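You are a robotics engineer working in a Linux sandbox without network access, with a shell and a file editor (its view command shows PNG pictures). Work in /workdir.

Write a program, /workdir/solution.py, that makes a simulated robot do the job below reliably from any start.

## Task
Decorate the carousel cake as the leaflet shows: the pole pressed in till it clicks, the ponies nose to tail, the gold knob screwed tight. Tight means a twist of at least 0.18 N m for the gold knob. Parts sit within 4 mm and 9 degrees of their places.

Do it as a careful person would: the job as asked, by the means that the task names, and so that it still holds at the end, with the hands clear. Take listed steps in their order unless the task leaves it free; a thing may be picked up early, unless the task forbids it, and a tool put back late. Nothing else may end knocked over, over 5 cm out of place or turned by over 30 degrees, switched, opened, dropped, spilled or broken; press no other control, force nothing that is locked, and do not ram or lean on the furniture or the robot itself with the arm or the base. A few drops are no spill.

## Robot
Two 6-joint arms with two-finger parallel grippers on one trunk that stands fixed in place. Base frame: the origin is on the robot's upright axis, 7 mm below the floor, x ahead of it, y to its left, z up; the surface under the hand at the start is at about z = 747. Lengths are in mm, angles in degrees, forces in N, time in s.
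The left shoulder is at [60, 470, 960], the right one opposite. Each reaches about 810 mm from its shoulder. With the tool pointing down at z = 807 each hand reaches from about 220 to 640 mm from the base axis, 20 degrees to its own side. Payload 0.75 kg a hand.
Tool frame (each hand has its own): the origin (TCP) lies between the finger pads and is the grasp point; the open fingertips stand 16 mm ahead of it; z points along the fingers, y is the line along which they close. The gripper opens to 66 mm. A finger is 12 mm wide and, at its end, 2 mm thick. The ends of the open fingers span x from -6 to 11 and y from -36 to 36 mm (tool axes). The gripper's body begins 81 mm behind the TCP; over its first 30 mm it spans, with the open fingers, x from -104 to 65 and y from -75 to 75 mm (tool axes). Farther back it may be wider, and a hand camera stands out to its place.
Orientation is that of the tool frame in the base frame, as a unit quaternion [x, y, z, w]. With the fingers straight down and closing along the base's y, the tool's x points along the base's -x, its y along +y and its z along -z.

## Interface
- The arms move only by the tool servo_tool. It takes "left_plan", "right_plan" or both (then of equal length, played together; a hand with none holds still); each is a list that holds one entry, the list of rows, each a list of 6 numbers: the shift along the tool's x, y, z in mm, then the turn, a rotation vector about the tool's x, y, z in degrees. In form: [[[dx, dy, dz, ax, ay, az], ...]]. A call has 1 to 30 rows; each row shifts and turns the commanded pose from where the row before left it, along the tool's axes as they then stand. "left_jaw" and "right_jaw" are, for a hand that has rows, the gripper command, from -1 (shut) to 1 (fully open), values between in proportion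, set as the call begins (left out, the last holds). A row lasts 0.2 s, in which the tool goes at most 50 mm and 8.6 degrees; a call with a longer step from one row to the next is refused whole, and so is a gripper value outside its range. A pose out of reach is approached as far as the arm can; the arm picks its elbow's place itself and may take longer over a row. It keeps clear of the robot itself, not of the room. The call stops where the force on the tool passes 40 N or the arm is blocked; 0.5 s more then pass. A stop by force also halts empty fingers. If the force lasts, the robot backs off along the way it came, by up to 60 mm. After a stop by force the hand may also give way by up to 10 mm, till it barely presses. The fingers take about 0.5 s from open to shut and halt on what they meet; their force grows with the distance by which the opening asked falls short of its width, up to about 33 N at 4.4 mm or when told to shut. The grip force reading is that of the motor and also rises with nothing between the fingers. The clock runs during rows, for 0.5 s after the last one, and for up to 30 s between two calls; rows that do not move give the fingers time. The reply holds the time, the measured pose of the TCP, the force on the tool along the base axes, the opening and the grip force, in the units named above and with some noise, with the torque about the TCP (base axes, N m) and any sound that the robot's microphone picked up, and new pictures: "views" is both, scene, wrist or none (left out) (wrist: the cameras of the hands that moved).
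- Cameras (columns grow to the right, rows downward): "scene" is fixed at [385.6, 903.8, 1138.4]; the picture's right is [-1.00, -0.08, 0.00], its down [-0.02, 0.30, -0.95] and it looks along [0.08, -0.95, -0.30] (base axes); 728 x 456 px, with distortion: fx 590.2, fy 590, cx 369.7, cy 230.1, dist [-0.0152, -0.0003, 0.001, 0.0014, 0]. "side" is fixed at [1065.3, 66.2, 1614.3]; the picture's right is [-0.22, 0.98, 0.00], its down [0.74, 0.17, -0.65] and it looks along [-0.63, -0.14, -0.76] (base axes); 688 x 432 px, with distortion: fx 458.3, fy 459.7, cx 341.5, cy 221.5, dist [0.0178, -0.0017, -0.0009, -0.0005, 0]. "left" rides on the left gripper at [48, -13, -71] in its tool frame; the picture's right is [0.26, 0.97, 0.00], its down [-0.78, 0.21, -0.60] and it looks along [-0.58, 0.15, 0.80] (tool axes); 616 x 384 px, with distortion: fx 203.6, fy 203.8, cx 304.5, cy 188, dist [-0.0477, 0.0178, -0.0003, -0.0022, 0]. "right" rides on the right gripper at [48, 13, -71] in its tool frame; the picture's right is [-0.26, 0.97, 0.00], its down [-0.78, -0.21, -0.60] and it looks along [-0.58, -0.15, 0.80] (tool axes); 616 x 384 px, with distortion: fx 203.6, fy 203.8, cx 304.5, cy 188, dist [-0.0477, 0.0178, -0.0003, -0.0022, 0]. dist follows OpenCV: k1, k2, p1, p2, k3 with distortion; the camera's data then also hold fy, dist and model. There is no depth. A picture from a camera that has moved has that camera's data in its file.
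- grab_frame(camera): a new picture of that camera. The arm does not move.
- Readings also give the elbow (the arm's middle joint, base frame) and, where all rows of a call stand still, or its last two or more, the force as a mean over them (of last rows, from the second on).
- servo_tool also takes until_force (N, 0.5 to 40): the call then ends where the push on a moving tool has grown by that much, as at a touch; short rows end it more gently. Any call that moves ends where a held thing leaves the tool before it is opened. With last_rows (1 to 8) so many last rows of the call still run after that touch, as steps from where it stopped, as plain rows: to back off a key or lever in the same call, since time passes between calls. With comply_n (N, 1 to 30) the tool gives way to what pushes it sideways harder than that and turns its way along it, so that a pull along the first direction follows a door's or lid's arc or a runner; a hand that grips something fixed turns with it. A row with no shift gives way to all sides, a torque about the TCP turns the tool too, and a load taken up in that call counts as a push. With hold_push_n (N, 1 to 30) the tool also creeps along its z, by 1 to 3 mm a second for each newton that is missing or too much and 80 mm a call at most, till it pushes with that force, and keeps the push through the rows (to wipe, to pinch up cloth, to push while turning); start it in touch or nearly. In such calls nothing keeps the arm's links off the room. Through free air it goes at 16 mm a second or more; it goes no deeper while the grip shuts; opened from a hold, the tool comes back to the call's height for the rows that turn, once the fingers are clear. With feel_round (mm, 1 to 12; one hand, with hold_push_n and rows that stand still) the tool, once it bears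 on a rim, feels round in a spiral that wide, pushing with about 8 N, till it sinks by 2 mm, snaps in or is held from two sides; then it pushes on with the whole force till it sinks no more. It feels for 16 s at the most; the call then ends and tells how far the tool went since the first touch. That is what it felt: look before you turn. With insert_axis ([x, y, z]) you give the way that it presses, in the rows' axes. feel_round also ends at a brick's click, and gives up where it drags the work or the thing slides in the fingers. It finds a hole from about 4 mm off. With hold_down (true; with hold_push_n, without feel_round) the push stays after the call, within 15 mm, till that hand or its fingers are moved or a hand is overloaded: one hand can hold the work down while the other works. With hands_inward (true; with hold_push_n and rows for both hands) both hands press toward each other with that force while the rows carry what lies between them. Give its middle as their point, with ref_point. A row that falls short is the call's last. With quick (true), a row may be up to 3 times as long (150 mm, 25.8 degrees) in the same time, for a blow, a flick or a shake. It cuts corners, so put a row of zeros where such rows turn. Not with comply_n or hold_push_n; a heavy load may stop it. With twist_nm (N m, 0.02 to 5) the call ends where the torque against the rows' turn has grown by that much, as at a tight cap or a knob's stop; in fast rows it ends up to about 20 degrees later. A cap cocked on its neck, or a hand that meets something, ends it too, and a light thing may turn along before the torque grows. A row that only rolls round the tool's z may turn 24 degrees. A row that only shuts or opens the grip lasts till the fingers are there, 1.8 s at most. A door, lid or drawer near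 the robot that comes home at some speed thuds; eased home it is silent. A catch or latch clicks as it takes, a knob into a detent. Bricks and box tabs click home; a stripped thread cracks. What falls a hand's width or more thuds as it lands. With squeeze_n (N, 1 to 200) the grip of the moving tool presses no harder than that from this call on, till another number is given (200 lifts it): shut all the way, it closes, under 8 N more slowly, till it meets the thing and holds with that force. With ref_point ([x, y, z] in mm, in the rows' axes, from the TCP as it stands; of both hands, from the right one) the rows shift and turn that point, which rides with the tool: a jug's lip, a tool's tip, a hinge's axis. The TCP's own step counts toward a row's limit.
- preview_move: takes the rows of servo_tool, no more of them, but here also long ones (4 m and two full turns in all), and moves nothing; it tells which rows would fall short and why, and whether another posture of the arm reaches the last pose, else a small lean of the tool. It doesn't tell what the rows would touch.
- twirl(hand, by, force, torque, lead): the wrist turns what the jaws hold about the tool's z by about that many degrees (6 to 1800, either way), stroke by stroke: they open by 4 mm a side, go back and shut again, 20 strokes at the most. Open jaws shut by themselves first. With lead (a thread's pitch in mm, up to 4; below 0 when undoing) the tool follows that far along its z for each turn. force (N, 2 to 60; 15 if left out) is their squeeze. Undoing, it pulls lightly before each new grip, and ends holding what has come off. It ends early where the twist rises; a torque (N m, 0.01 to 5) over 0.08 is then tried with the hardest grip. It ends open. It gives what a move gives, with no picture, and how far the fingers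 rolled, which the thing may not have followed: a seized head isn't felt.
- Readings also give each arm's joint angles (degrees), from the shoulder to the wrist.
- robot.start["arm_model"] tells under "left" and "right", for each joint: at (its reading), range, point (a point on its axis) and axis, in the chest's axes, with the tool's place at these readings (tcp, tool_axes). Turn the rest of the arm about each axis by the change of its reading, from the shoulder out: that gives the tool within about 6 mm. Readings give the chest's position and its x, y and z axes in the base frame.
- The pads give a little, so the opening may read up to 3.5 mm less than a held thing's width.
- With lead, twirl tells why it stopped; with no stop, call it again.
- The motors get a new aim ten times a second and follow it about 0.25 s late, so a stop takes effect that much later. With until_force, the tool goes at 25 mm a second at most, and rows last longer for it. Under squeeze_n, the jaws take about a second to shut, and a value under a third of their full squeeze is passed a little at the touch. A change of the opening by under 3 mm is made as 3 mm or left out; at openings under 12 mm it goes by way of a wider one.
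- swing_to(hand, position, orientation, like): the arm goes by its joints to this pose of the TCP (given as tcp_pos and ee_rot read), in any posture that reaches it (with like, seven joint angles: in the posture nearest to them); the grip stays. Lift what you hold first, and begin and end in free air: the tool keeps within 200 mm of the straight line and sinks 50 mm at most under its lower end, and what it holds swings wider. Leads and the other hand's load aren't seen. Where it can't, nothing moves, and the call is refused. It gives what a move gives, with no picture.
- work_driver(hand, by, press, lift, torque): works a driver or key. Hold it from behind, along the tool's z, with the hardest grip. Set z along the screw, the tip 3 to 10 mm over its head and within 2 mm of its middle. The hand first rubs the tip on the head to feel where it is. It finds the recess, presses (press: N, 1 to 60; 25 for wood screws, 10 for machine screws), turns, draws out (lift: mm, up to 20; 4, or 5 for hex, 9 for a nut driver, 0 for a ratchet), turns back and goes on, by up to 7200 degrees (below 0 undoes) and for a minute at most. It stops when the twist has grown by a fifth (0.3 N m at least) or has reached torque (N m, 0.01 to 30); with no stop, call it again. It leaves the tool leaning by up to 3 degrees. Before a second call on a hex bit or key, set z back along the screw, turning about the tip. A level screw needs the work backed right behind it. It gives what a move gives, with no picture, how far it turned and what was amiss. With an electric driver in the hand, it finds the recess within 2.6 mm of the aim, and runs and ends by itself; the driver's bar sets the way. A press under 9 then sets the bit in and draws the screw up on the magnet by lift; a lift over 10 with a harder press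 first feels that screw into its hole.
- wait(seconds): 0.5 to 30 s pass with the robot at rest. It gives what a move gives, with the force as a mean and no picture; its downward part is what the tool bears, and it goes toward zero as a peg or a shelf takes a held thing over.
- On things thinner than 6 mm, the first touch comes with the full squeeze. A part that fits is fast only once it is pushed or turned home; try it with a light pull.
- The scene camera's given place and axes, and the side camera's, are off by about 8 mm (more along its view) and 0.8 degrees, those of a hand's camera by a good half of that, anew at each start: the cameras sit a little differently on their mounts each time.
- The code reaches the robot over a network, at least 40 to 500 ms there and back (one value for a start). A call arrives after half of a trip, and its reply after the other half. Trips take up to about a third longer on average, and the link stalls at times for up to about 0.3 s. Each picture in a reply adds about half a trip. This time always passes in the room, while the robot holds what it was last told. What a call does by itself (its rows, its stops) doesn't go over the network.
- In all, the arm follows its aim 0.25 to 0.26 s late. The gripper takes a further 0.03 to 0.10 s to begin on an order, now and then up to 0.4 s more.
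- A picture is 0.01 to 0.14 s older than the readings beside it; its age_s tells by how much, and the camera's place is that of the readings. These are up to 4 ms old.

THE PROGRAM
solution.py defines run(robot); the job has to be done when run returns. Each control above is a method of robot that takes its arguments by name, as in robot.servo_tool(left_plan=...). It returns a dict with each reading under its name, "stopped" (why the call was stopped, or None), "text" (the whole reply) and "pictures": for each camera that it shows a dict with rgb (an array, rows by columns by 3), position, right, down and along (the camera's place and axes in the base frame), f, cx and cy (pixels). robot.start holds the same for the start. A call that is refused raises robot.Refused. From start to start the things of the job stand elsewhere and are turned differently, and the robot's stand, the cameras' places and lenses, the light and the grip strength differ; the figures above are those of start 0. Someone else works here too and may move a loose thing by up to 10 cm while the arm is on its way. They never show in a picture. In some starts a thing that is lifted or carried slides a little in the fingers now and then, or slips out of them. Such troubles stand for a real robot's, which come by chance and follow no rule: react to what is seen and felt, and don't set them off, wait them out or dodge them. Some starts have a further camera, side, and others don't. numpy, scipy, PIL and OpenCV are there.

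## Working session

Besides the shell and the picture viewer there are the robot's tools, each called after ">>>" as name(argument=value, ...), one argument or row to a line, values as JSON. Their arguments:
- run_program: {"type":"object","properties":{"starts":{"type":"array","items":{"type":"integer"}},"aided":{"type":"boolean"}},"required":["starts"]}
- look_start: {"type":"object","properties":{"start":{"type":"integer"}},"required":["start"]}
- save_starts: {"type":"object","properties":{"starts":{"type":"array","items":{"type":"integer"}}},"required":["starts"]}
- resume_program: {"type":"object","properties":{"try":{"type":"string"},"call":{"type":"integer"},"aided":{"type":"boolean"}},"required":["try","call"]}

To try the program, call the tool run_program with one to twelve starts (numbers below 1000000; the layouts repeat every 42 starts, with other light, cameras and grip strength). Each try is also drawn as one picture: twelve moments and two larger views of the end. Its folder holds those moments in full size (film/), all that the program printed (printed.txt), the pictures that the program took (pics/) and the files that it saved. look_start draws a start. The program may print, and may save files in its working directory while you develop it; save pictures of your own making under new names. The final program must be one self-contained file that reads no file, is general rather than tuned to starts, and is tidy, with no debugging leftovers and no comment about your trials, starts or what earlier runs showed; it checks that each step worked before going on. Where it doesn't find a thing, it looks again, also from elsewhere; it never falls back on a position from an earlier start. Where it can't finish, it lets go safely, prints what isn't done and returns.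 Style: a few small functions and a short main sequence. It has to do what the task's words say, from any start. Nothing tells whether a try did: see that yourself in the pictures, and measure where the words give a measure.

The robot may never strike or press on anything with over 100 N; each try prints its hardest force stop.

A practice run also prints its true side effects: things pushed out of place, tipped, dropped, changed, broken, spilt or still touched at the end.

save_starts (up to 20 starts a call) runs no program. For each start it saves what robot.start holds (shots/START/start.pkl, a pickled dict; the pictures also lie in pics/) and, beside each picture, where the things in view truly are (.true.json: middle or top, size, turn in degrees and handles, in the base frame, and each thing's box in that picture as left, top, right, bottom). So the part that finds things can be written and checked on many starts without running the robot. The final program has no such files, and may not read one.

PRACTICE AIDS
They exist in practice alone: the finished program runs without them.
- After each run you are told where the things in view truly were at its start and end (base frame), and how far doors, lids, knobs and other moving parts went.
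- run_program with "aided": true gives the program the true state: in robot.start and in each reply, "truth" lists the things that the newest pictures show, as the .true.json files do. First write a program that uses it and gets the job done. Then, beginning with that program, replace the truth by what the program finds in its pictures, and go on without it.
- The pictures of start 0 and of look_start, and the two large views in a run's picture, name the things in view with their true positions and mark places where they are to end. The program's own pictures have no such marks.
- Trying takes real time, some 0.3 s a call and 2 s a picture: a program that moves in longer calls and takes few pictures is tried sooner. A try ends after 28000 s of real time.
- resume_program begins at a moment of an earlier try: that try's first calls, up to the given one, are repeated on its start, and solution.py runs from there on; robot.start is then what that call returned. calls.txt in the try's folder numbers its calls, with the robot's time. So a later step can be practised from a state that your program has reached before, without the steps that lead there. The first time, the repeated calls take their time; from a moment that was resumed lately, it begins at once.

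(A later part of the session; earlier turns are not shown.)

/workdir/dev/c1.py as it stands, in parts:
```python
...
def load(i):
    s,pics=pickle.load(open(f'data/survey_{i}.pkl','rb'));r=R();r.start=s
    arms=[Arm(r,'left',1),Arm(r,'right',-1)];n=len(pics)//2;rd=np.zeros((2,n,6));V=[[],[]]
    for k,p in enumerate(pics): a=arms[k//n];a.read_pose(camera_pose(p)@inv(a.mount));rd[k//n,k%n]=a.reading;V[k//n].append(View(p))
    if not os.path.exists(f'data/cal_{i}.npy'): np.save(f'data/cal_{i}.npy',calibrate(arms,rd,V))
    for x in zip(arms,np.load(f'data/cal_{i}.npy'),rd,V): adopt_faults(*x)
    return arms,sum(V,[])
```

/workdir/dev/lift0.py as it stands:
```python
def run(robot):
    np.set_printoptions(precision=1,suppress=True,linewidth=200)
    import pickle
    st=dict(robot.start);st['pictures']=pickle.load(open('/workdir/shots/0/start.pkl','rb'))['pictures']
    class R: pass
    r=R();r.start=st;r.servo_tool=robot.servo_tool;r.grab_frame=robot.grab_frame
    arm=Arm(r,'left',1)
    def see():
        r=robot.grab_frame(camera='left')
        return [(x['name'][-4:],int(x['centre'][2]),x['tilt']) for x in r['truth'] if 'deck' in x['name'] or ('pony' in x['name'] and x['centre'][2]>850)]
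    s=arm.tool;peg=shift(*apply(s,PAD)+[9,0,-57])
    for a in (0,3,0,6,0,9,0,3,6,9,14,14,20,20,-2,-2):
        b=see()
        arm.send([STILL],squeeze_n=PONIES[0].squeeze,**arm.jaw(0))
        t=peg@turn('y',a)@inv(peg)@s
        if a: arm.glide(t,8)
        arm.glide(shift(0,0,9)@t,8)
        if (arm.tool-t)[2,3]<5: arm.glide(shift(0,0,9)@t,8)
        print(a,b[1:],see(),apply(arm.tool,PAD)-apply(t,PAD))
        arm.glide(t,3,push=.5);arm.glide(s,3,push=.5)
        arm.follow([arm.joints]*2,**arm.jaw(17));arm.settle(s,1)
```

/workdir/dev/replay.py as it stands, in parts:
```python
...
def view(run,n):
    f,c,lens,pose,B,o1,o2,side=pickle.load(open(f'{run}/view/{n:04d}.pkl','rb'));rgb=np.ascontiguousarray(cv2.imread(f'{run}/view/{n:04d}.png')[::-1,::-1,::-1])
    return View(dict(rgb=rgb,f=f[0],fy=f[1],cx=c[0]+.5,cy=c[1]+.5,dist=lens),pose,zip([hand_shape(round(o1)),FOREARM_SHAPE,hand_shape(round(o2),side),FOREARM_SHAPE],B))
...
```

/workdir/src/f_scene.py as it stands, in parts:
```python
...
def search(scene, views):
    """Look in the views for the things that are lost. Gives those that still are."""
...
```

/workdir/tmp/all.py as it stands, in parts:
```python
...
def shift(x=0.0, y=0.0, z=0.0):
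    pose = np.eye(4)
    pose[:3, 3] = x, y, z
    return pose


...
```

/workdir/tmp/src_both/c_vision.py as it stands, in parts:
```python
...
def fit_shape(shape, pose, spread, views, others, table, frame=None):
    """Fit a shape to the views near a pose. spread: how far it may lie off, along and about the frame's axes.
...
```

View /workdir/runs/081_start39/film.png

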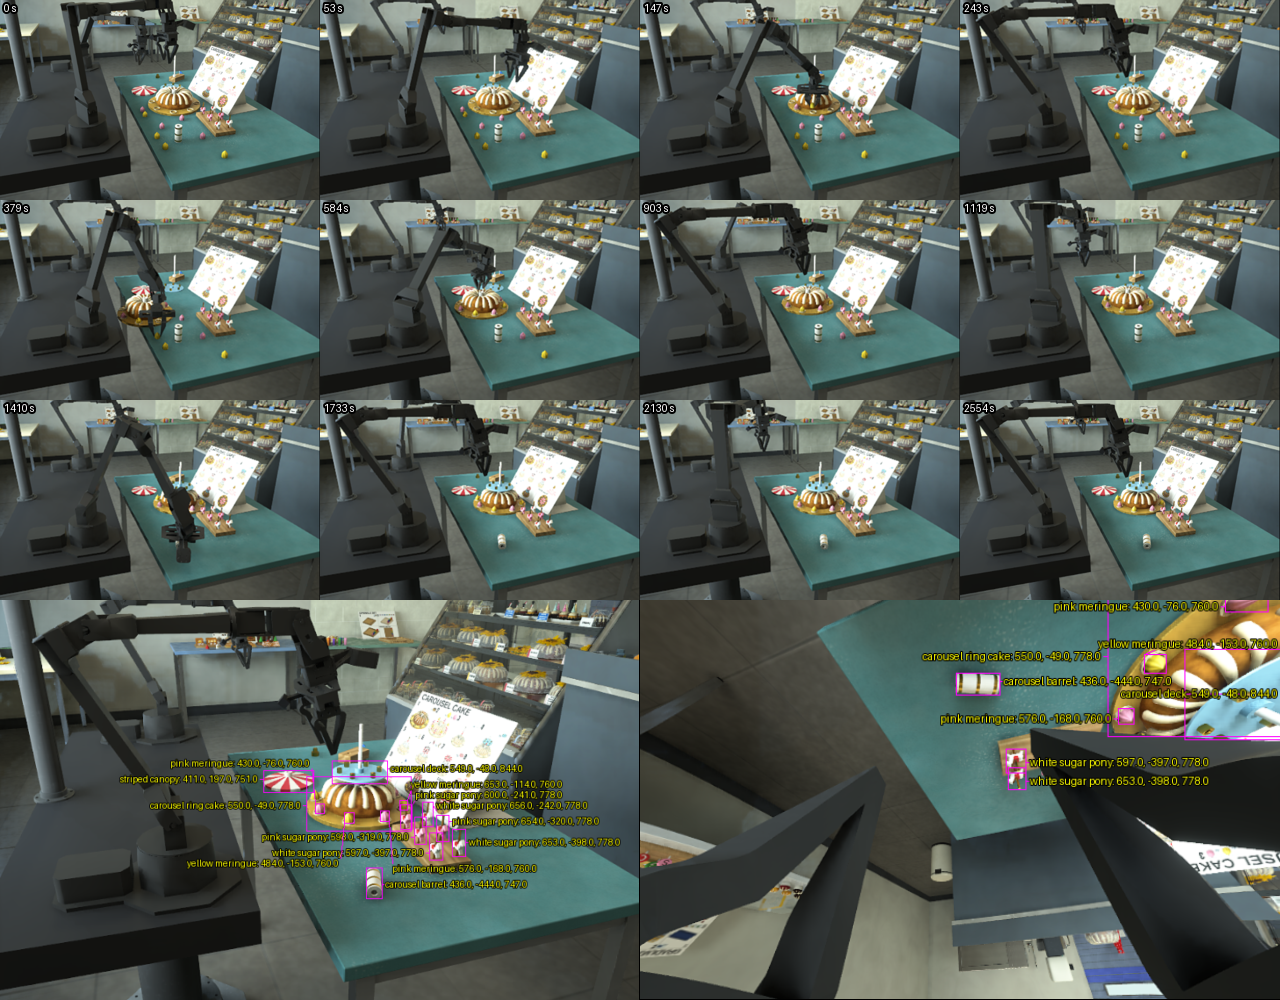

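```bash
cd /workdir && cat src/h_route.py; cat dev/scenes.py; ls shots | tr '\n' ' '
```

```text
def free_spots(scene, thing):
    """Poses on the table, clear of everything else, at which a thing can change hands."""
    room = KDTree(scene.cloud(thing)[:, :2]).query(scene.spots[:, :2])[0] - thing.kind.shape.size[0] / 2
    spots, room = scene.spots[room > 12], room[room > 12]
    spans = np.array([norm((spots - arm.stand[:3, 3])[:, :2], axis=1) for arm in scene.arms])
    best = {(np.max(spans + [[bias], [-bias]], axis=0) - 2 * np.minimum(room, 60)).argmin() for bias in (-70, 0, 70)}
    return [upright(spots[index]) for index in best]


def by_yaw(costs):
    """From costs by arm, station, height, lean and azimuth: those by arm, station, yaw of the thing and grip."""
    rolled = [np.roll(costs, -yaw, -1).reshape(2, len(costs[0]), -1) for yaw in range(len(AZIMUTHS))]
    return np.stack(rolled, 2).astype(np.float32)


def move_costs(costs, entries, own, station, yaw):
    """From a station and yaw of the thing: the cost of one move, by arm, end station, end yaw and grip.

    A move within a station turns the thing where it stands, so the grip must suit every yaw on the way.
    """
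    ends, half = costs + entries + 1, len(AZIMUTHS) // 2
    ahead, behind = np.split(np.roll(costs[:, station], -yaw, 1), [half], axis=1)
    arcs = [np.maximum.accumulate(ahead, 1), np.maximum.accumulate(behind[:, ::-1], 1)[:, ::-1]]
    ends[:, station] = np.roll(np.concatenate(arcs, 1) + abs(wrap(AZIMUTHS))[:, None] / 200, yaw, 1)
    return ends + (own + costs[:, station, yaw] + 1.5)[:, None, None]


def best_moves(scene, thing, stations, goal):
    """The least cost of moving a thing from the first station (base, pose) to the goal, and the first move."""
    kind = thing.kind
    own = np.array([own_costs(kind, arm).ravel() for arm in scene.arms], np.float32)
    costs = by_yaw([[place_costs(scene, arm, thing, pose, kind.depth + 6 if number == goal else 25)
                     for number, (_, pose) in enumerate(stations)] for arm in scene.arms])
    entries = by_yaw([[entry_costs(scene, arm, thing, pose) for _, pose in stations] for arm in scene.arms])
    steps = np.array([[move_costs(costs, entries, own, station, yaw).min((0, 3)) for yaw in range(len(AZIMUTHS))]
                      for station in range(len(stations))])
    remaining = np.full(steps.shape[:2], np.inf)
    remaining[goal, AZIMUTHS % (kind.period or TURN_STEP) == 0] = 0
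    for _ in range(3):
        remaining = np.minimum(remaining, (steps + remaining).min((2, 3)))
    yaw = round(yaw_of(inv(stations[0][1]) @ thing.pose) / TURN_STEP)
    total = move_costs(costs, entries, own, 0, yaw) + remaining[..., None]
    arm, station, yaw, grip = np.unravel_index(total.argmin(), total.shape)
    base, pose = stations[station]
    return total.min(), (scene.arms[arm], grips_on(kind).reshape(-1, 4, 4)[grip], base, pose @ turn("z", AZIMUTHS[yaw]))


def next_move(scene, thing, base, goal, relays):
    """Arm, grip, base and pose for the next move of a thing on its way to the goal."""
    stations = [(thing.base, thing.pose)] * (not thing.is_at(goal)) + [(base, goal)]
    cost, move = best_moves(scene, thing, stations, len(stations) - 1)
    if cost > 7:
        spots = [(scene.ground, spot) for spot in free_spots(scene, thing) if thing.kind.stands]
        spots += [(base, base.pose @ seat) for seat in relays]
        cost, move = best_moves(scene, thing, stations + spots, len(stations) - 1)
    if cost > 2 * HOPELESS:
        raise Trouble(f"no hand can bring the {thing.kind.name} to its place")
    return move
import sys,os;sys.path.insert(0,'.')
from dev.lib import *
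import dev.lib as L
from lay import things as truth
KINDS={k.name:k for k in vars(L).values() if isinstance(k,Kind)}
class R: pass
r=R();r.start=pickle.load(open('/workdir/shots/0/start.pkl','rb'));ARMS=[Arm(r,'left',1),Arm(r,'right',-1)]
def scene(i):
    S=Scene(ARMS)
    if os.path.exists(f'data/scene_{i}.pkl'): S.things+=[Thing(KINDS[n],p) for n,p in pickle.load(open(f'data/scene_{i}.pkl','rb'))]
    else:
        for t in truth(i):
            k=[k for n,k in KINDS.items() if n in t['name'].replace(' sugar','')][0];S.things.append(Thing(k,upright([*t['centre'][:2],t['foot_top_z'][0]],t['yaw'])@shift(-12*(k is FLAG))))
        S.things.append(Thing(LEAFLET,upright(S[CAKE].place+[215,0,0])))
        if any(t.kind is FLAG for t in S.things):
            S.things+=[Thing(BLOCK,upright(S[FLAG].place+[-28,0,-4])),Thing(POLE,upright(S[FLAG].place+[-56,0,5]))]
    S.table=S[CAKE].place[2];S[CAKE].pose=upright(S[CAKE].place,wrap(yaw_of(S[CAKE].pose),45));return S
0 1 10 11 12 13 14 15 16 17 18 19 2 20 21 22 23 24 25 26 27 28 29 3 4 5 6 7 8 9 
```

```bash
cd /workdir && cat > tmp/sheet.py <<'E'
import sys,glob,cv2,numpy as np
run,a,b=sys.argv[1],float(sys.argv[2]),float(sys.argv[3]);gap=int(sys.argv[4]) if len(sys.argv)>4 else 4
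C=[l.split() for l in open(f'/workdir/runs/{run}/calls.txt')];G=[c for c in C if c[3]=='grab_frame']
P=sorted([f for f in glob.glob(f'/workdir/runs/{run}/pics/*.png') if not f.split('/')[-1].startswith('000')],key=lambda f:int(f.split('/')[-1].split('_')[0]))
N=[0]+[int(g[0]) for g in G]+[0];I=[]
for k,(g,f) in enumerate(zip(G,P)):
    if a<=float(g[1])<=b and max(N[k+1]-N[k],N[k+2]-N[k+1])>gap:
        im=cv2.resize(cv2.imread(f)[::-1,::-1],None,fx=.72,fy=.72,interpolation=cv2.INTER_AREA);cv2.putText(im,f'c{g[0]} {g[1]}s '+f.split('/')[-1][:-4],(5,16),0,.55,(0,255,255),2);I.append(im)
print(len(I))
while len(I)%4: I.append(0*I[0])
cv2.imwrite('/workdir/tmp/a.png',np.vstack([np.hstack(I[i:i+4]) for i in range(0,len(I),4)]))
E
python tmp/sheet.py 081_start39 1250 1640
```

```text
13
```

View /workdir/tmp/a.png

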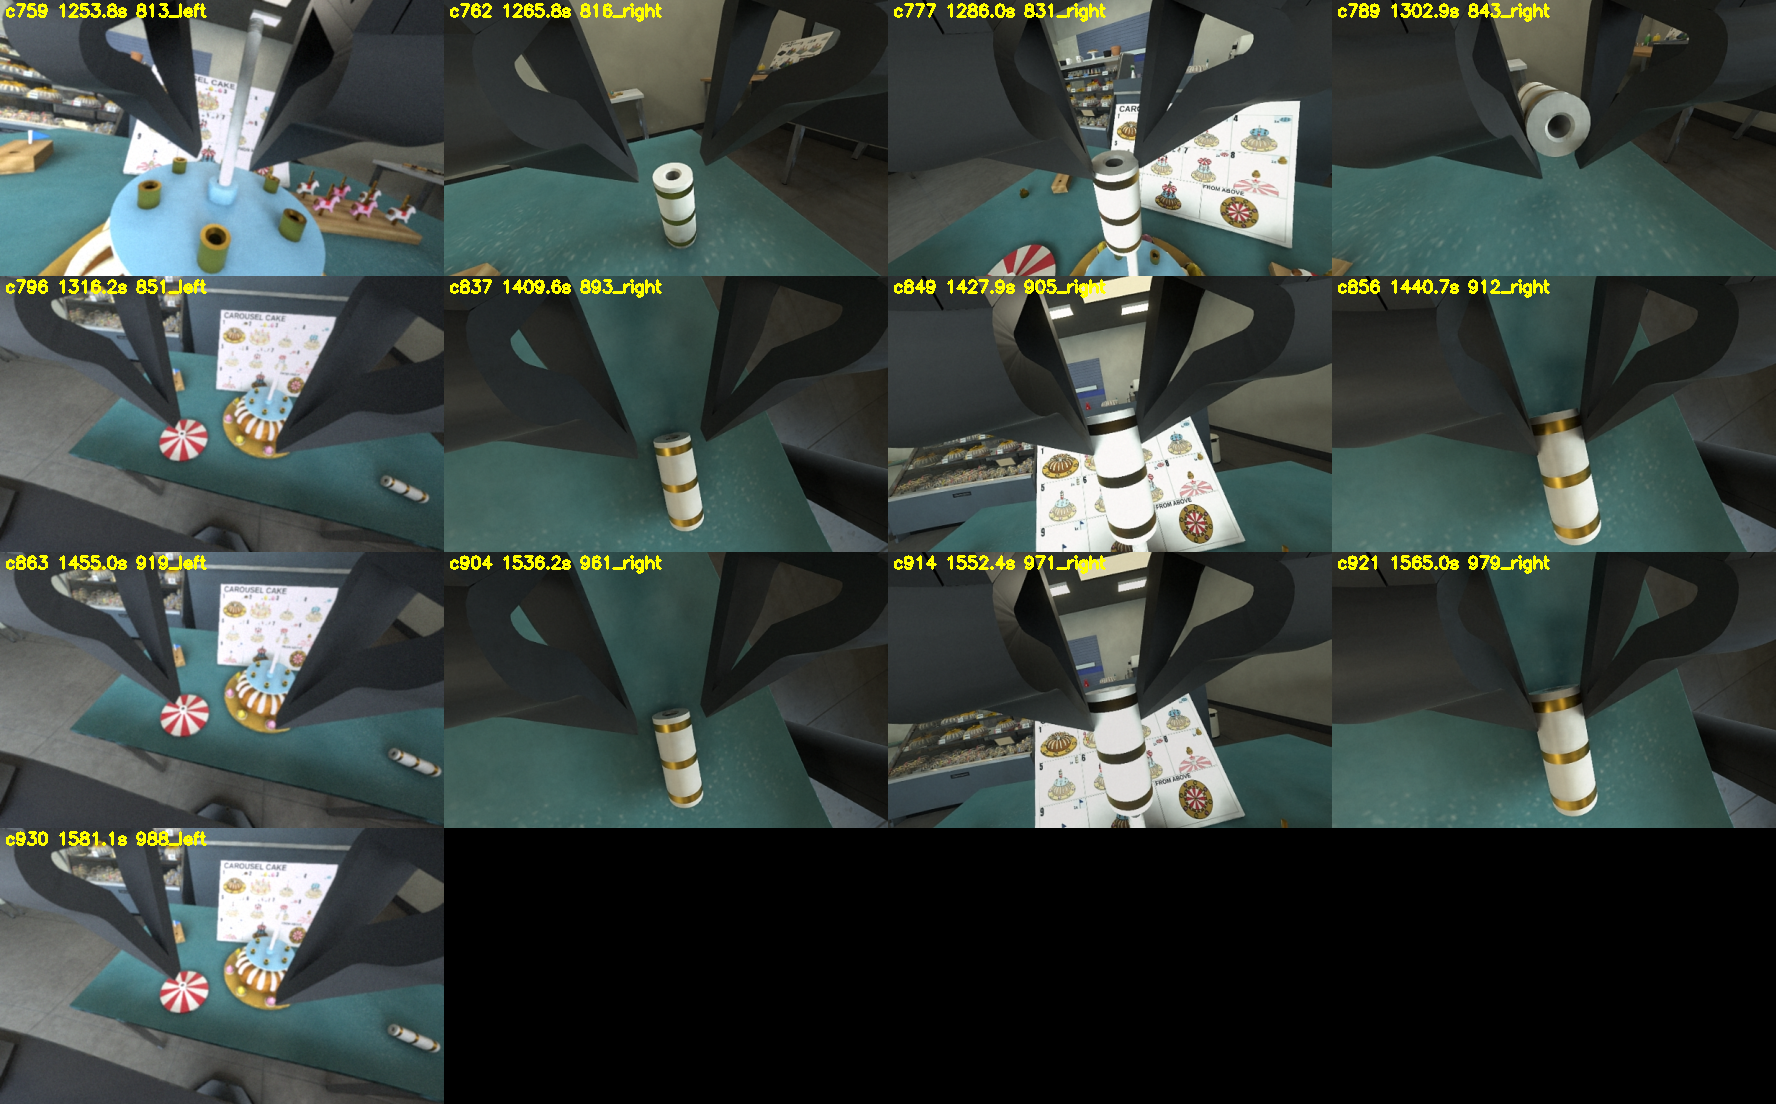

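```bash
cd /workdir && sed -n 760,796p runs/081_start39/calls.txt | tr '\n' ';' | sed 's/servo_tool/S/g; s/grab_frame/G/g; s/ s / /g'; echo; cat runs/081_start39/pics/{816,831,843}_right.json | cut -c1-170; cat > solution.py <<'E'
def run(robot):
    s=robot.start
    print({k:v for k,v in s.items() if k.startswith('right')},s['stopped'])
    r=robot.grab_frame(camera='scene');robot.grab_frame(camera='right')
    for x in r.get('truth',[]):
        if any(n in x['name'] for n in('barrel','deck','cake')): print(x['name'],x['centre'],x['yaw'],x['tilt'])
E
sed -n 95,175p src/a_geometry.py
```

```text
760 1261.6 S;761 1265.7 S;762 1265.8 G;763 1266.9 S;764 1267.7 S;765 1268.7 S;766 1269.7 S;767 1271.3 S;768 1278.9 S;769 1280.1 S;770 1280.9 S;771 1281.8 S;772 1282.6 S;773 1283.4 S;774 1284.2 S;775 1285.2 S;776 1286.0 S;777 1286.0 G;778 1287.3 S;779 1288.3 S;780 1289.5 S;781 1291.2 S;782 1297.5 S;783 1298.4 S;784 1299.4 S;785 1300.4 S;786 1301.2 S;787 1302.0 S;788 1302.8 S;789 1302.9 G;790 1303.7 S;791 1304.7 S;792 1305.7 S;793 1307.5 S;794 1311.6 S;795 1316.1 S;796 1316.2 G;
{"position": [432.4, -319.6, 879.0], "right": [0.9474, -0.3082, 0.0856], "down": [-0.206, -0.3837, 0.9001], "along": [-0.2445, -0.8705, -0.4271], "f": 203.6, "cx": 304.5,


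def pointing(azimuth, lean, roll=0.0):
    """The tool pointing down, its fingers leaning toward the azimuth."""
    return turn("z", azimuth) @ turn("y", 180 - np.asarray(lean)) @ turn("z", roll)


def link_poses(joints):
    """The poses of the forearm (at the elbow) and of the tool, seen from the shoulder."""
    q = np.moveaxis(np.asarray(joints, float), -1, 0)
    elbow = turn("z", q[0]) @ turn("y", q[1]) @ shift(ELBOW_OFFSET, 0, UPPER_ARM) @ turn("y", q[2]) @ turn("z", q[3])
    return elbow, elbow @ shift(z=FOREARM) @ turn("y", q[4]) @ turn("z", q[5]) @ shift(z=HAND)


def solve_joints(tools):
    """The joint angles for one or many tool poses; NaN where they are out of reach."""
    wrist = tools[..., :3, 3] - HAND * tools[..., :3, 2]
    upper, offset = np.hypot(UPPER_ARM, ELBOW_OFFSET), atan2(ELBOW_OFFSET, UPPER_ARM)
    stretch = ((wrist ** 2).sum(-1) - upper ** 2 - FOREARM ** 2) / (2 * upper * FOREARM)
    bend = np.degrees(np.arccos(np.where(abs(stretch) <= 1, stretch, np.nan)))
    waist = atan2(wrist[..., 1], wrist[..., 0])
    lift = (atan2(norm(wrist[..., :2], axis=-1), wrist[..., 2]) - offset
            - atan2(FOREARM * sin(bend), upper + FOREARM * stretch))
    rest = np.swapaxes(turn("z", waist) @ turn("y", lift + bend + offset), -1, -2) @ tools
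    return np.stack([waist, lift, bend + offset, atan2(rest[..., 1, 2], rest[..., 0, 2]),
                     atan2(norm(rest[..., :2, 2], axis=-1), rest[..., 2, 2]),
                     atan2(rest[..., 2, 1], -rest[..., 2, 0])], -1)


def joint_margin(joints):
    return np.nan_to_num(np.minimum(joints - JOINT_LOW, JOINT_HIGH - joints).min(-1), nan=-99)


def within_reach(tool, reach):
    """The pose, drawn level toward the shoulder as far as the wrist needs to lie within that distance."""
    wrist = tool[:3, 3] - HAND * tool[:3, 2]
    excess = norm(wrist[:2]) - np.sqrt(max(reach ** 2 - wrist[2] ** 2, 0))
    return shift(*-max(excess, 0) * unit(wrist[:2])) @ tool
```

>>> resume_program(
  try="081_start39",
  call=776,
  aided=true,
)

```text
start 39: the program ran to its end; ended at 1286 s after 2 calls; force stops 0; side effects: fair barrel is still touched; picture: runs/082_start39/film.png
truly, at the start (base frame, mm): carousel ring cake middle [519.0, -49.0, 778.0], turned -88.0 degrees; carousel deck middle [594.0, 205.0, 742.0], turned -177.0 degrees; carousel barrel middle [412.0, -408.0, 769.0], turned 80.0 degrees; white sugar pony middle [656.0, -242.0, 778.0], turned -91.0 degrees; pink sugar pony middle [598.0, -319.0, 778.0], turned -91.0 degrees; white sugar pony middle [653.0, -398.0, 778.0], turned -91.0 degrees; pink sugar pony middle [654.0, -320.0, 778.0], turned -91.0 degrees; white sugar pony middle [597.0, -397.0, 778.0], turned -91.0 degrees; pink sugar pony middle [600.0, -241.0, 778.0], turned -91.0 degrees; striped canopy middle [411.0, 197.0, 751.0], turned -99.0 degrees; blue flag middle [713.0, 360.0, 765.0], turned -57.0 degrees; pink meringue middle [520.0, -416.0, 748.0], turned 90.0 degrees; yellow meringue middle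 [334.0, -361.0, 748.0], turned 112.0 degrees; pink meringue middle [496.0, -231.0, 748.0], turned 137.0 degrees; yellow meringue middle [334.0, -144.0, 748.0], turned -34.0 degrees; pink meringue middle [335.0, -84.0, 748.0], turned -37.0 degrees
truly, at the end (base frame, mm): carousel ring cake middle [487.0, -30.0, 778.0], turned -98.0 degrees; carousel deck middle [486.0, -30.0, 844.0], turned -128.0 degrees; carousel barrel middle [484.0, -26.0, 1007.0], turned -158.0 degrees; white sugar pony middle [656.0, -242.0, 778.0], turned -91.0 degrees; pink sugar pony middle [598.0, -319.0, 778.0], turned -91.0 degrees; white sugar pony middle [653.0, -398.0, 778.0], turned -91.0 degrees; pink sugar pony middle [654.0, -320.0, 778.0], turned -91.0 degrees; white sugar pony middle [597.0, -397.0, 778.0], turned -91.0 degrees; pink sugar pony middle [600.0, -241.0, 778.0], turned -91.0 degrees; striped canopy middle [411.0, 197.0, 751.0], turned -99.0 degrees; blue flag middle [714.0, 359.0, 765.0], turned -56.0 degrees; pink meringue middle [456.0, 87.0, 760.0], turned 127.0 degrees; yellow meringue middle [592.0, -94.0, 760.0], turned -1.0 degrees; pink meringue middle [516.0, -149.0, 760.0], turned 140.0 degrees; yellow meringue middle [424.0, -136.0, 760.0], turned -139.0 degrees; pink meringue middle [368.0, -61.0, 760.0], turned 15.0 degrees
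{'right_tcp_pos': [482.9, -39.0, 1054.6], 'right_ee_rot': [-0.358, 0.905, 0.111, 0.202], 'right_force': [-8.3, -7.4, 19.2], 'right_wrist_torque': [0.25, -0.39, 0.1], 'right_grip_width': 26.8, 'right_grip_force': 27.1, 'right_joint angles': [44.7, 35.1, 0.0, 43.0, 2.6, 75.4, 1.5], 'right_elbow': [217.1, -314.2, 1171.2], "right joints allow a turn about the tool's z of": [170.0, -170.0]} None
carousel ring cake [487.0, -30.0, 778.0] -98.0 0
carousel deck [486.0, -30.0, 844.0] -128.0 0
carousel barrel [484.0, -26.0, 1007.0] -158.0 2
```

```bash
cd /workdir && sed -n 165,215p src/c_vision.py; cat > tmp/slides.py <<'E'
import sys;sys.path.insert(0,'/workdir')
from dev.replay import *
import time
out=[];runs=[r for r in sorted(glob.glob('/workdir/runs/0[4-7]*')) if os.path.isdir(r+'/fit') and os.path.isdir(r+'/view') and int(r.split('/')[-1][:3])>=45]
runs=runs[int(sys.argv[1])::2]
for r in runs:
    for f in sorted(glob.glob(r+'/fit/*.pkl')):
        snap,i,V,spread,frame,table=pickle.load(open(f,'rb'))
        if frame is None or None in V: continue
        try: views=[view(r,v) for v in V]
        except Exception as e: continue
        k=KINDS[snap[i][0]];others=[(KINDS[n].shape,p) for j,(n,p) in enumerate(snap) if j!=i];p=snap[i][1]
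        R=[fit_shape(k.shape,shift(z=-s)@p,[1.5,1,2,1.5,1.5,spread[5]],views,others,table,frame) for s in (0,7,14)]
        out.append((r.split('/')[-1],V[0],k.name,[((q-p)[2,3],s) for q,s in R]))
    pickle.dump(out,open(f'/workdir/tmp/slides{sys.argv[1]}.pkl','wb'))
E
(timeout 560 python tmp/slides.py 0 & timeout 560 python tmp/slides.py 1; wait); python - <<'E'
import pickle,numpy as np,collections
O=sum((pickle.load(open(f'/workdir/tmp/slides{k}.pkl','rb')) for k in (0,1)),[])
print(len(O),collections.Counter(o[2] for o in O))
for r,n,k,R in O:
    z,s=max(R,key=lambda x:x[1]+.1*(x is R[0]))
    if abs(z)>2.5 or s<.45: print(r,n,k,[(round(a,1),round(b,2)) for a,b in np.array(R).tolist()])
E
```

```text
def fit_shape(shape, pose, spread, views, others, table, frame=None):
    """Fit a shape to the views near a pose. spread: how far it may lie off, along and about the frame's axes.

    Gives the pose and the share of its edges that were seen there.
    """
    frame = upright(pose[:3, 3]) if frame is None else frame
    spread, local = np.maximum(spread, 1e-3), inv(frame) @ pose
    guess, seen, rng = np.zeros(6), 0.0, np.random.default_rng(0)

    def posed(change):
        return frame @ from_row(change) @ local

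    for spans in ((), (4, 3, 3), (2.5, 2, 2, 2)):
        outlines = [Outline(view, shape, posed(guess), others, table, 260 if spans else 90) for view in views]
        outlines = [outline for outline in outlines if len(outline.points) > 5]
        if not spans:
            guess = search_pose(outlines, posed, guess, spread, rng)
        for span in spans:
            guess, seen = refine_pose(outlines, posed, guess, spread, span)
    return posed(guess), seen
1787 Counter({'white pony': 390, 'pink pony': 353, 'pink meringue': 318, 'yellow meringue': 270, 'flag': 149, 'barrel': 70, 'deck': 67, 'pole': 58, 'knob': 58, 'canopy': 54})
045_start25 203 yellow meringue [(-3.9, 0.58), (-4.2, 0.61), (-13.0, 0.24)]
045_start42 522 white pony [(-4.2, 0.67), (-5.1, 0.65), (-5.7, 0.67)]
045_start42 540 white pony [(-3.3, 0.86), (-3.6, 0.87), (-3.8, 0.87)]
045_start42 602 white pony [(-3.3, 0.72), (-3.5, 0.72), (-3.8, 0.72)]
045_start47 441 deck [(-0.2, 0.31), (-1.5, 0.14), (-13.2, 0.05)]
045_start47 1011 flag [(-2.4, 0.49), (-9.0, 0.64), (-10.5, 0.58)]
047_start25212 610 pink pony [(-3.3, 0.86), (-3.9, 0.88), (-4.5, 0.87)]
047_start8408 183 pink meringue [(-3.6, 0.82), (-4.0, 0.81), (-13.4, 0.16)]
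047_start8408 523 barrel [(3.1, 0.79), (2.5, 0.78), (-18.2, 0.26)]
048_start60 112 pink meringue [(-0.5, 0.35), (-4.0, 0.45), (-7.2, 0.31)]
048_start60 278 yellow meringue [(-1.5, 0.63), (-2.7, 0.76), (-11.1, 0.18)]
049_start85 686 pink pony [(-3.6, 0.9), (-4.1, 0.88), (-4.5, 0.88)]
049_start87 728 canopy [(-2.6, 0.96), (-2.6, 0.97), (-14.2, 0.13)]
050_start106 190 yellow meringue [(-1.0, 0.64), (-3.4, 0.8), (-14.6, 0.23)]
050_start111 703 knob [(-5.0, 0.7), (-5.1, 0.73), (-8.2, 0.32)]
057_start108 55 pink meringue [(-3.9, 0.79), (-4.5, 0.85), (-10.6, 0.42)]
063_start130 976 flag [(2.8, 0.91), (-7.8, 0.49), (-14.0, 0.34)]
063_start132 448 pole [(0.1, 0.43), (-0.3, 0.43), (-12.9, 0.15)]
073_start170 930 flag [(0.0, 0.0), (-7.0, 0.0), (-14.0, 0.0)]
073_start170 932 flag [(0.1, 0.17), (-6.9, 0.33), (-13.9, 0.18)]
073_start181 152 pink meringue [(-3.0, 0.67), (-4.8, 0.65), (-8.1, 0.38)]
073_start181 607 pink pony [(-2.5, 0.69), (-4.4, 0.68), (-7.0, 0.66)]
073_start181 974 flag [(-1.0, 0.55), (-4.5, 0.62), (-8.7, 0.68)]
079_start31 186 barrel [(3.4, 0.88), (1.7, 0.8), (-15.6, 0.26)]
079_start31 240 white pony [(-2.0, 0.15), (-7.3, 0.15), (-15.5, 0.16)]
079_start31 250 white pony [(-0.6, 0.09), (-8.1, 0.1), (-13.3, 0.08)]
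079_start31 270 white pony [(1.2, 0.07), (-7.3, 0.09), (-14.1, 0.07)]
045_start29 501 barrel [(2.6, 0.77), (0.7, 0.76), (-13.5, 0.24)]
045_start29 577 pink pony [(-3.3, 0.83), (-4.2, 0.78), (-9.5, 0.51)]
045_start46 828 flag [(-0.1, 0.19), (-7.0, 0.17), (-14.0, 0.1)]
045_start46 838 flag [(0.0, 0.39), (-7.0, 0.19), (-16.6, 0.14)]
045_start48 313 pink meringue [(-3.1, 0.82), (-3.5, 0.81), (-3.9, 0.84)]
045_start48 457 barrel [(3.1, 0.87), (1.1, 0.8), (-12.2, 0.3)]
045_start48 513 pink pony [(-3.9, 0.91), (-4.2, 0.91), (-4.7, 0.9)]
047_start21011 263 pink meringue [(-4.4, 0.72), (-5.0, 0.77), (-12.4, 0.13)]
047_start21011 341 pink meringue [(-3.6, 0.65), (-3.8, 0.67), (-12.5, 0.13)]
047_start21011 481 barrel [(3.1, 0.82), (-11.8, 0.32), (-12.4, 0.34)]
047_start21011 951 flag [(-0.0, 0.74), (-7.0, 0.8), (-14.0, 0.87)]
047_start29413 520 pink pony [(-2.9, 0.67), (-4.2, 0.66), (-5.3, 0.74)]
047_start4207 520 white pony [(2.8, 0.76), (-6.9, 0.31), (-11.1, 0.35)]
048_start56 430 pole [(-4.3, 0.24), (-13.1, 0.84), (-13.3, 0.83)]
049_start86 75 yellow meringue [(-2.8, 0.58), (-3.5, 0.55), (-15.2, 0.17)]
049_start88 849 flag [(0.0, 0.0), (-5.6, 0.11), (-13.8, 0.04)]
049_start88 861 flag [(0.0, 0.0), (-7.0, 0.1), (-14.0, 0.07)]
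049_start88 871 flag [(-1.1, 0.38), (-6.0, 0.38), (-10.7, 0.44)]
050_start105 196 yellow meringue [(-1.1, 0.57), (-3.0, 0.76), (-13.2, 0.11)]
050_start107 56 pink meringue [(-3.0, 0.93), (-3.9, 0.9), (-12.3, 0.15)]
050_start107 77 yellow meringue [(-2.8, 0.88), (-3.6, 0.79), (-13.5, 0.3)]
050_start107 209 pink meringue [(-3.1, 0.82), (-3.8, 0.83), (-9.6, 0.15)]
050_start107 634 barrel [(3.0, 0.78), (1.0, 0.79), (-13.0, 0.24)]
050_start107 803 pink pony [(-4.3, 0.86), (-4.7, 0.85), (-11.8, 0.45)]
050_start86 635 pink pony [(2.6, 0.84), (-0.0, 0.69), (-5.6, 0.58)]
050_start86 867 flag [(3.4, 0.69), (-3.4, 0.45), (-13.8, 0.34)]
050_start86 887 flag [(0.0, 0.0), (-7.0, 0.0), (-14.0, 0.0)]
059_start103 877 flag [(0.4, 0.39), (-4.7, 0.49), (-11.6, 0.5)]
059_start106 956 flag [(-4.2, 0.47), (-7.2, 0.44), (-10.0, 0.4)]
059_start111 660 pink pony [(-3.1, 0.83), (-5.1, 0.85), (-6.9, 0.84)]
059_start86 149 pink meringue [(-1.1, 0.59), (-3.4, 0.69), (-13.8, 0.11)]
063_start131 470 pole [(-1.6, 0.15), (-6.8, 0.12), (-11.0, 0.11)]
063_start131 625 white pony [(2.5, 0.63), (-3.9, 0.42), (-13.9, 0.24)]
063_start131 669 white pony [(1.5, 0.24), (-3.3, 0.26), (-10.9, 0.17)]
073_start184 289 yellow meringue [(0.3, 0.31), (-2.0, 0.23), (-13.4, 0.17)]
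079_start34 114 pole [(-0.2, 0.4), (-6.4, 0.31), (-13.4, 0.2)]
```

```bash
cd /workdir && cat runs/0{48,49,50,57,59,63,73,79,80}_*/log.txt | grep " settle " | python -c "
import sys,re,numpy as np,collections
D=collections.defaultdict(list)
for l in sys.stdin:
    m=re.search(r'settle (\S+) calls (\d+) err \[(.*)\]',l);D[m[1]].append((int(m[2]),np.linalg.norm(np.array(m[3].split(),float)*[1,1,.5])))
for k,v in D.items():
    v=np.array(v);print(k,np.bincount(v[:,0].astype(int)),np.sort(v[v[:,0]==7,1]).round(1)[-25:])
"; python tmp/sheet.py 081_start39 600 1000
```

```text
2.5 [  0 666 512 269  71  13   2   3] [ 0.6  2.5 24.8]
1 [ 38 489 473 307 156  99  50  67] [1.3 1.3 1.4 1.4 1.4 1.4 1.5 1.5 1.5 1.5 1.5 1.6 1.6 1.6 1.6 1.7 1.7 1.8
 1.8 2.  2.  2.  2.  2.2 2.7]
3 [214 393 172  91  39  11   2   2] [4.5 6.6]
0.9 [  0 118 158 169 139  99  69 170] [1.9 2.  2.  2.  2.  2.1 2.1 2.3 2.3 2.3 2.3 2.3 2.4 2.4 2.5 2.5 2.6 2.6
 2.7 3.  3.  3.1 3.3 4.4 5.1]
20
```

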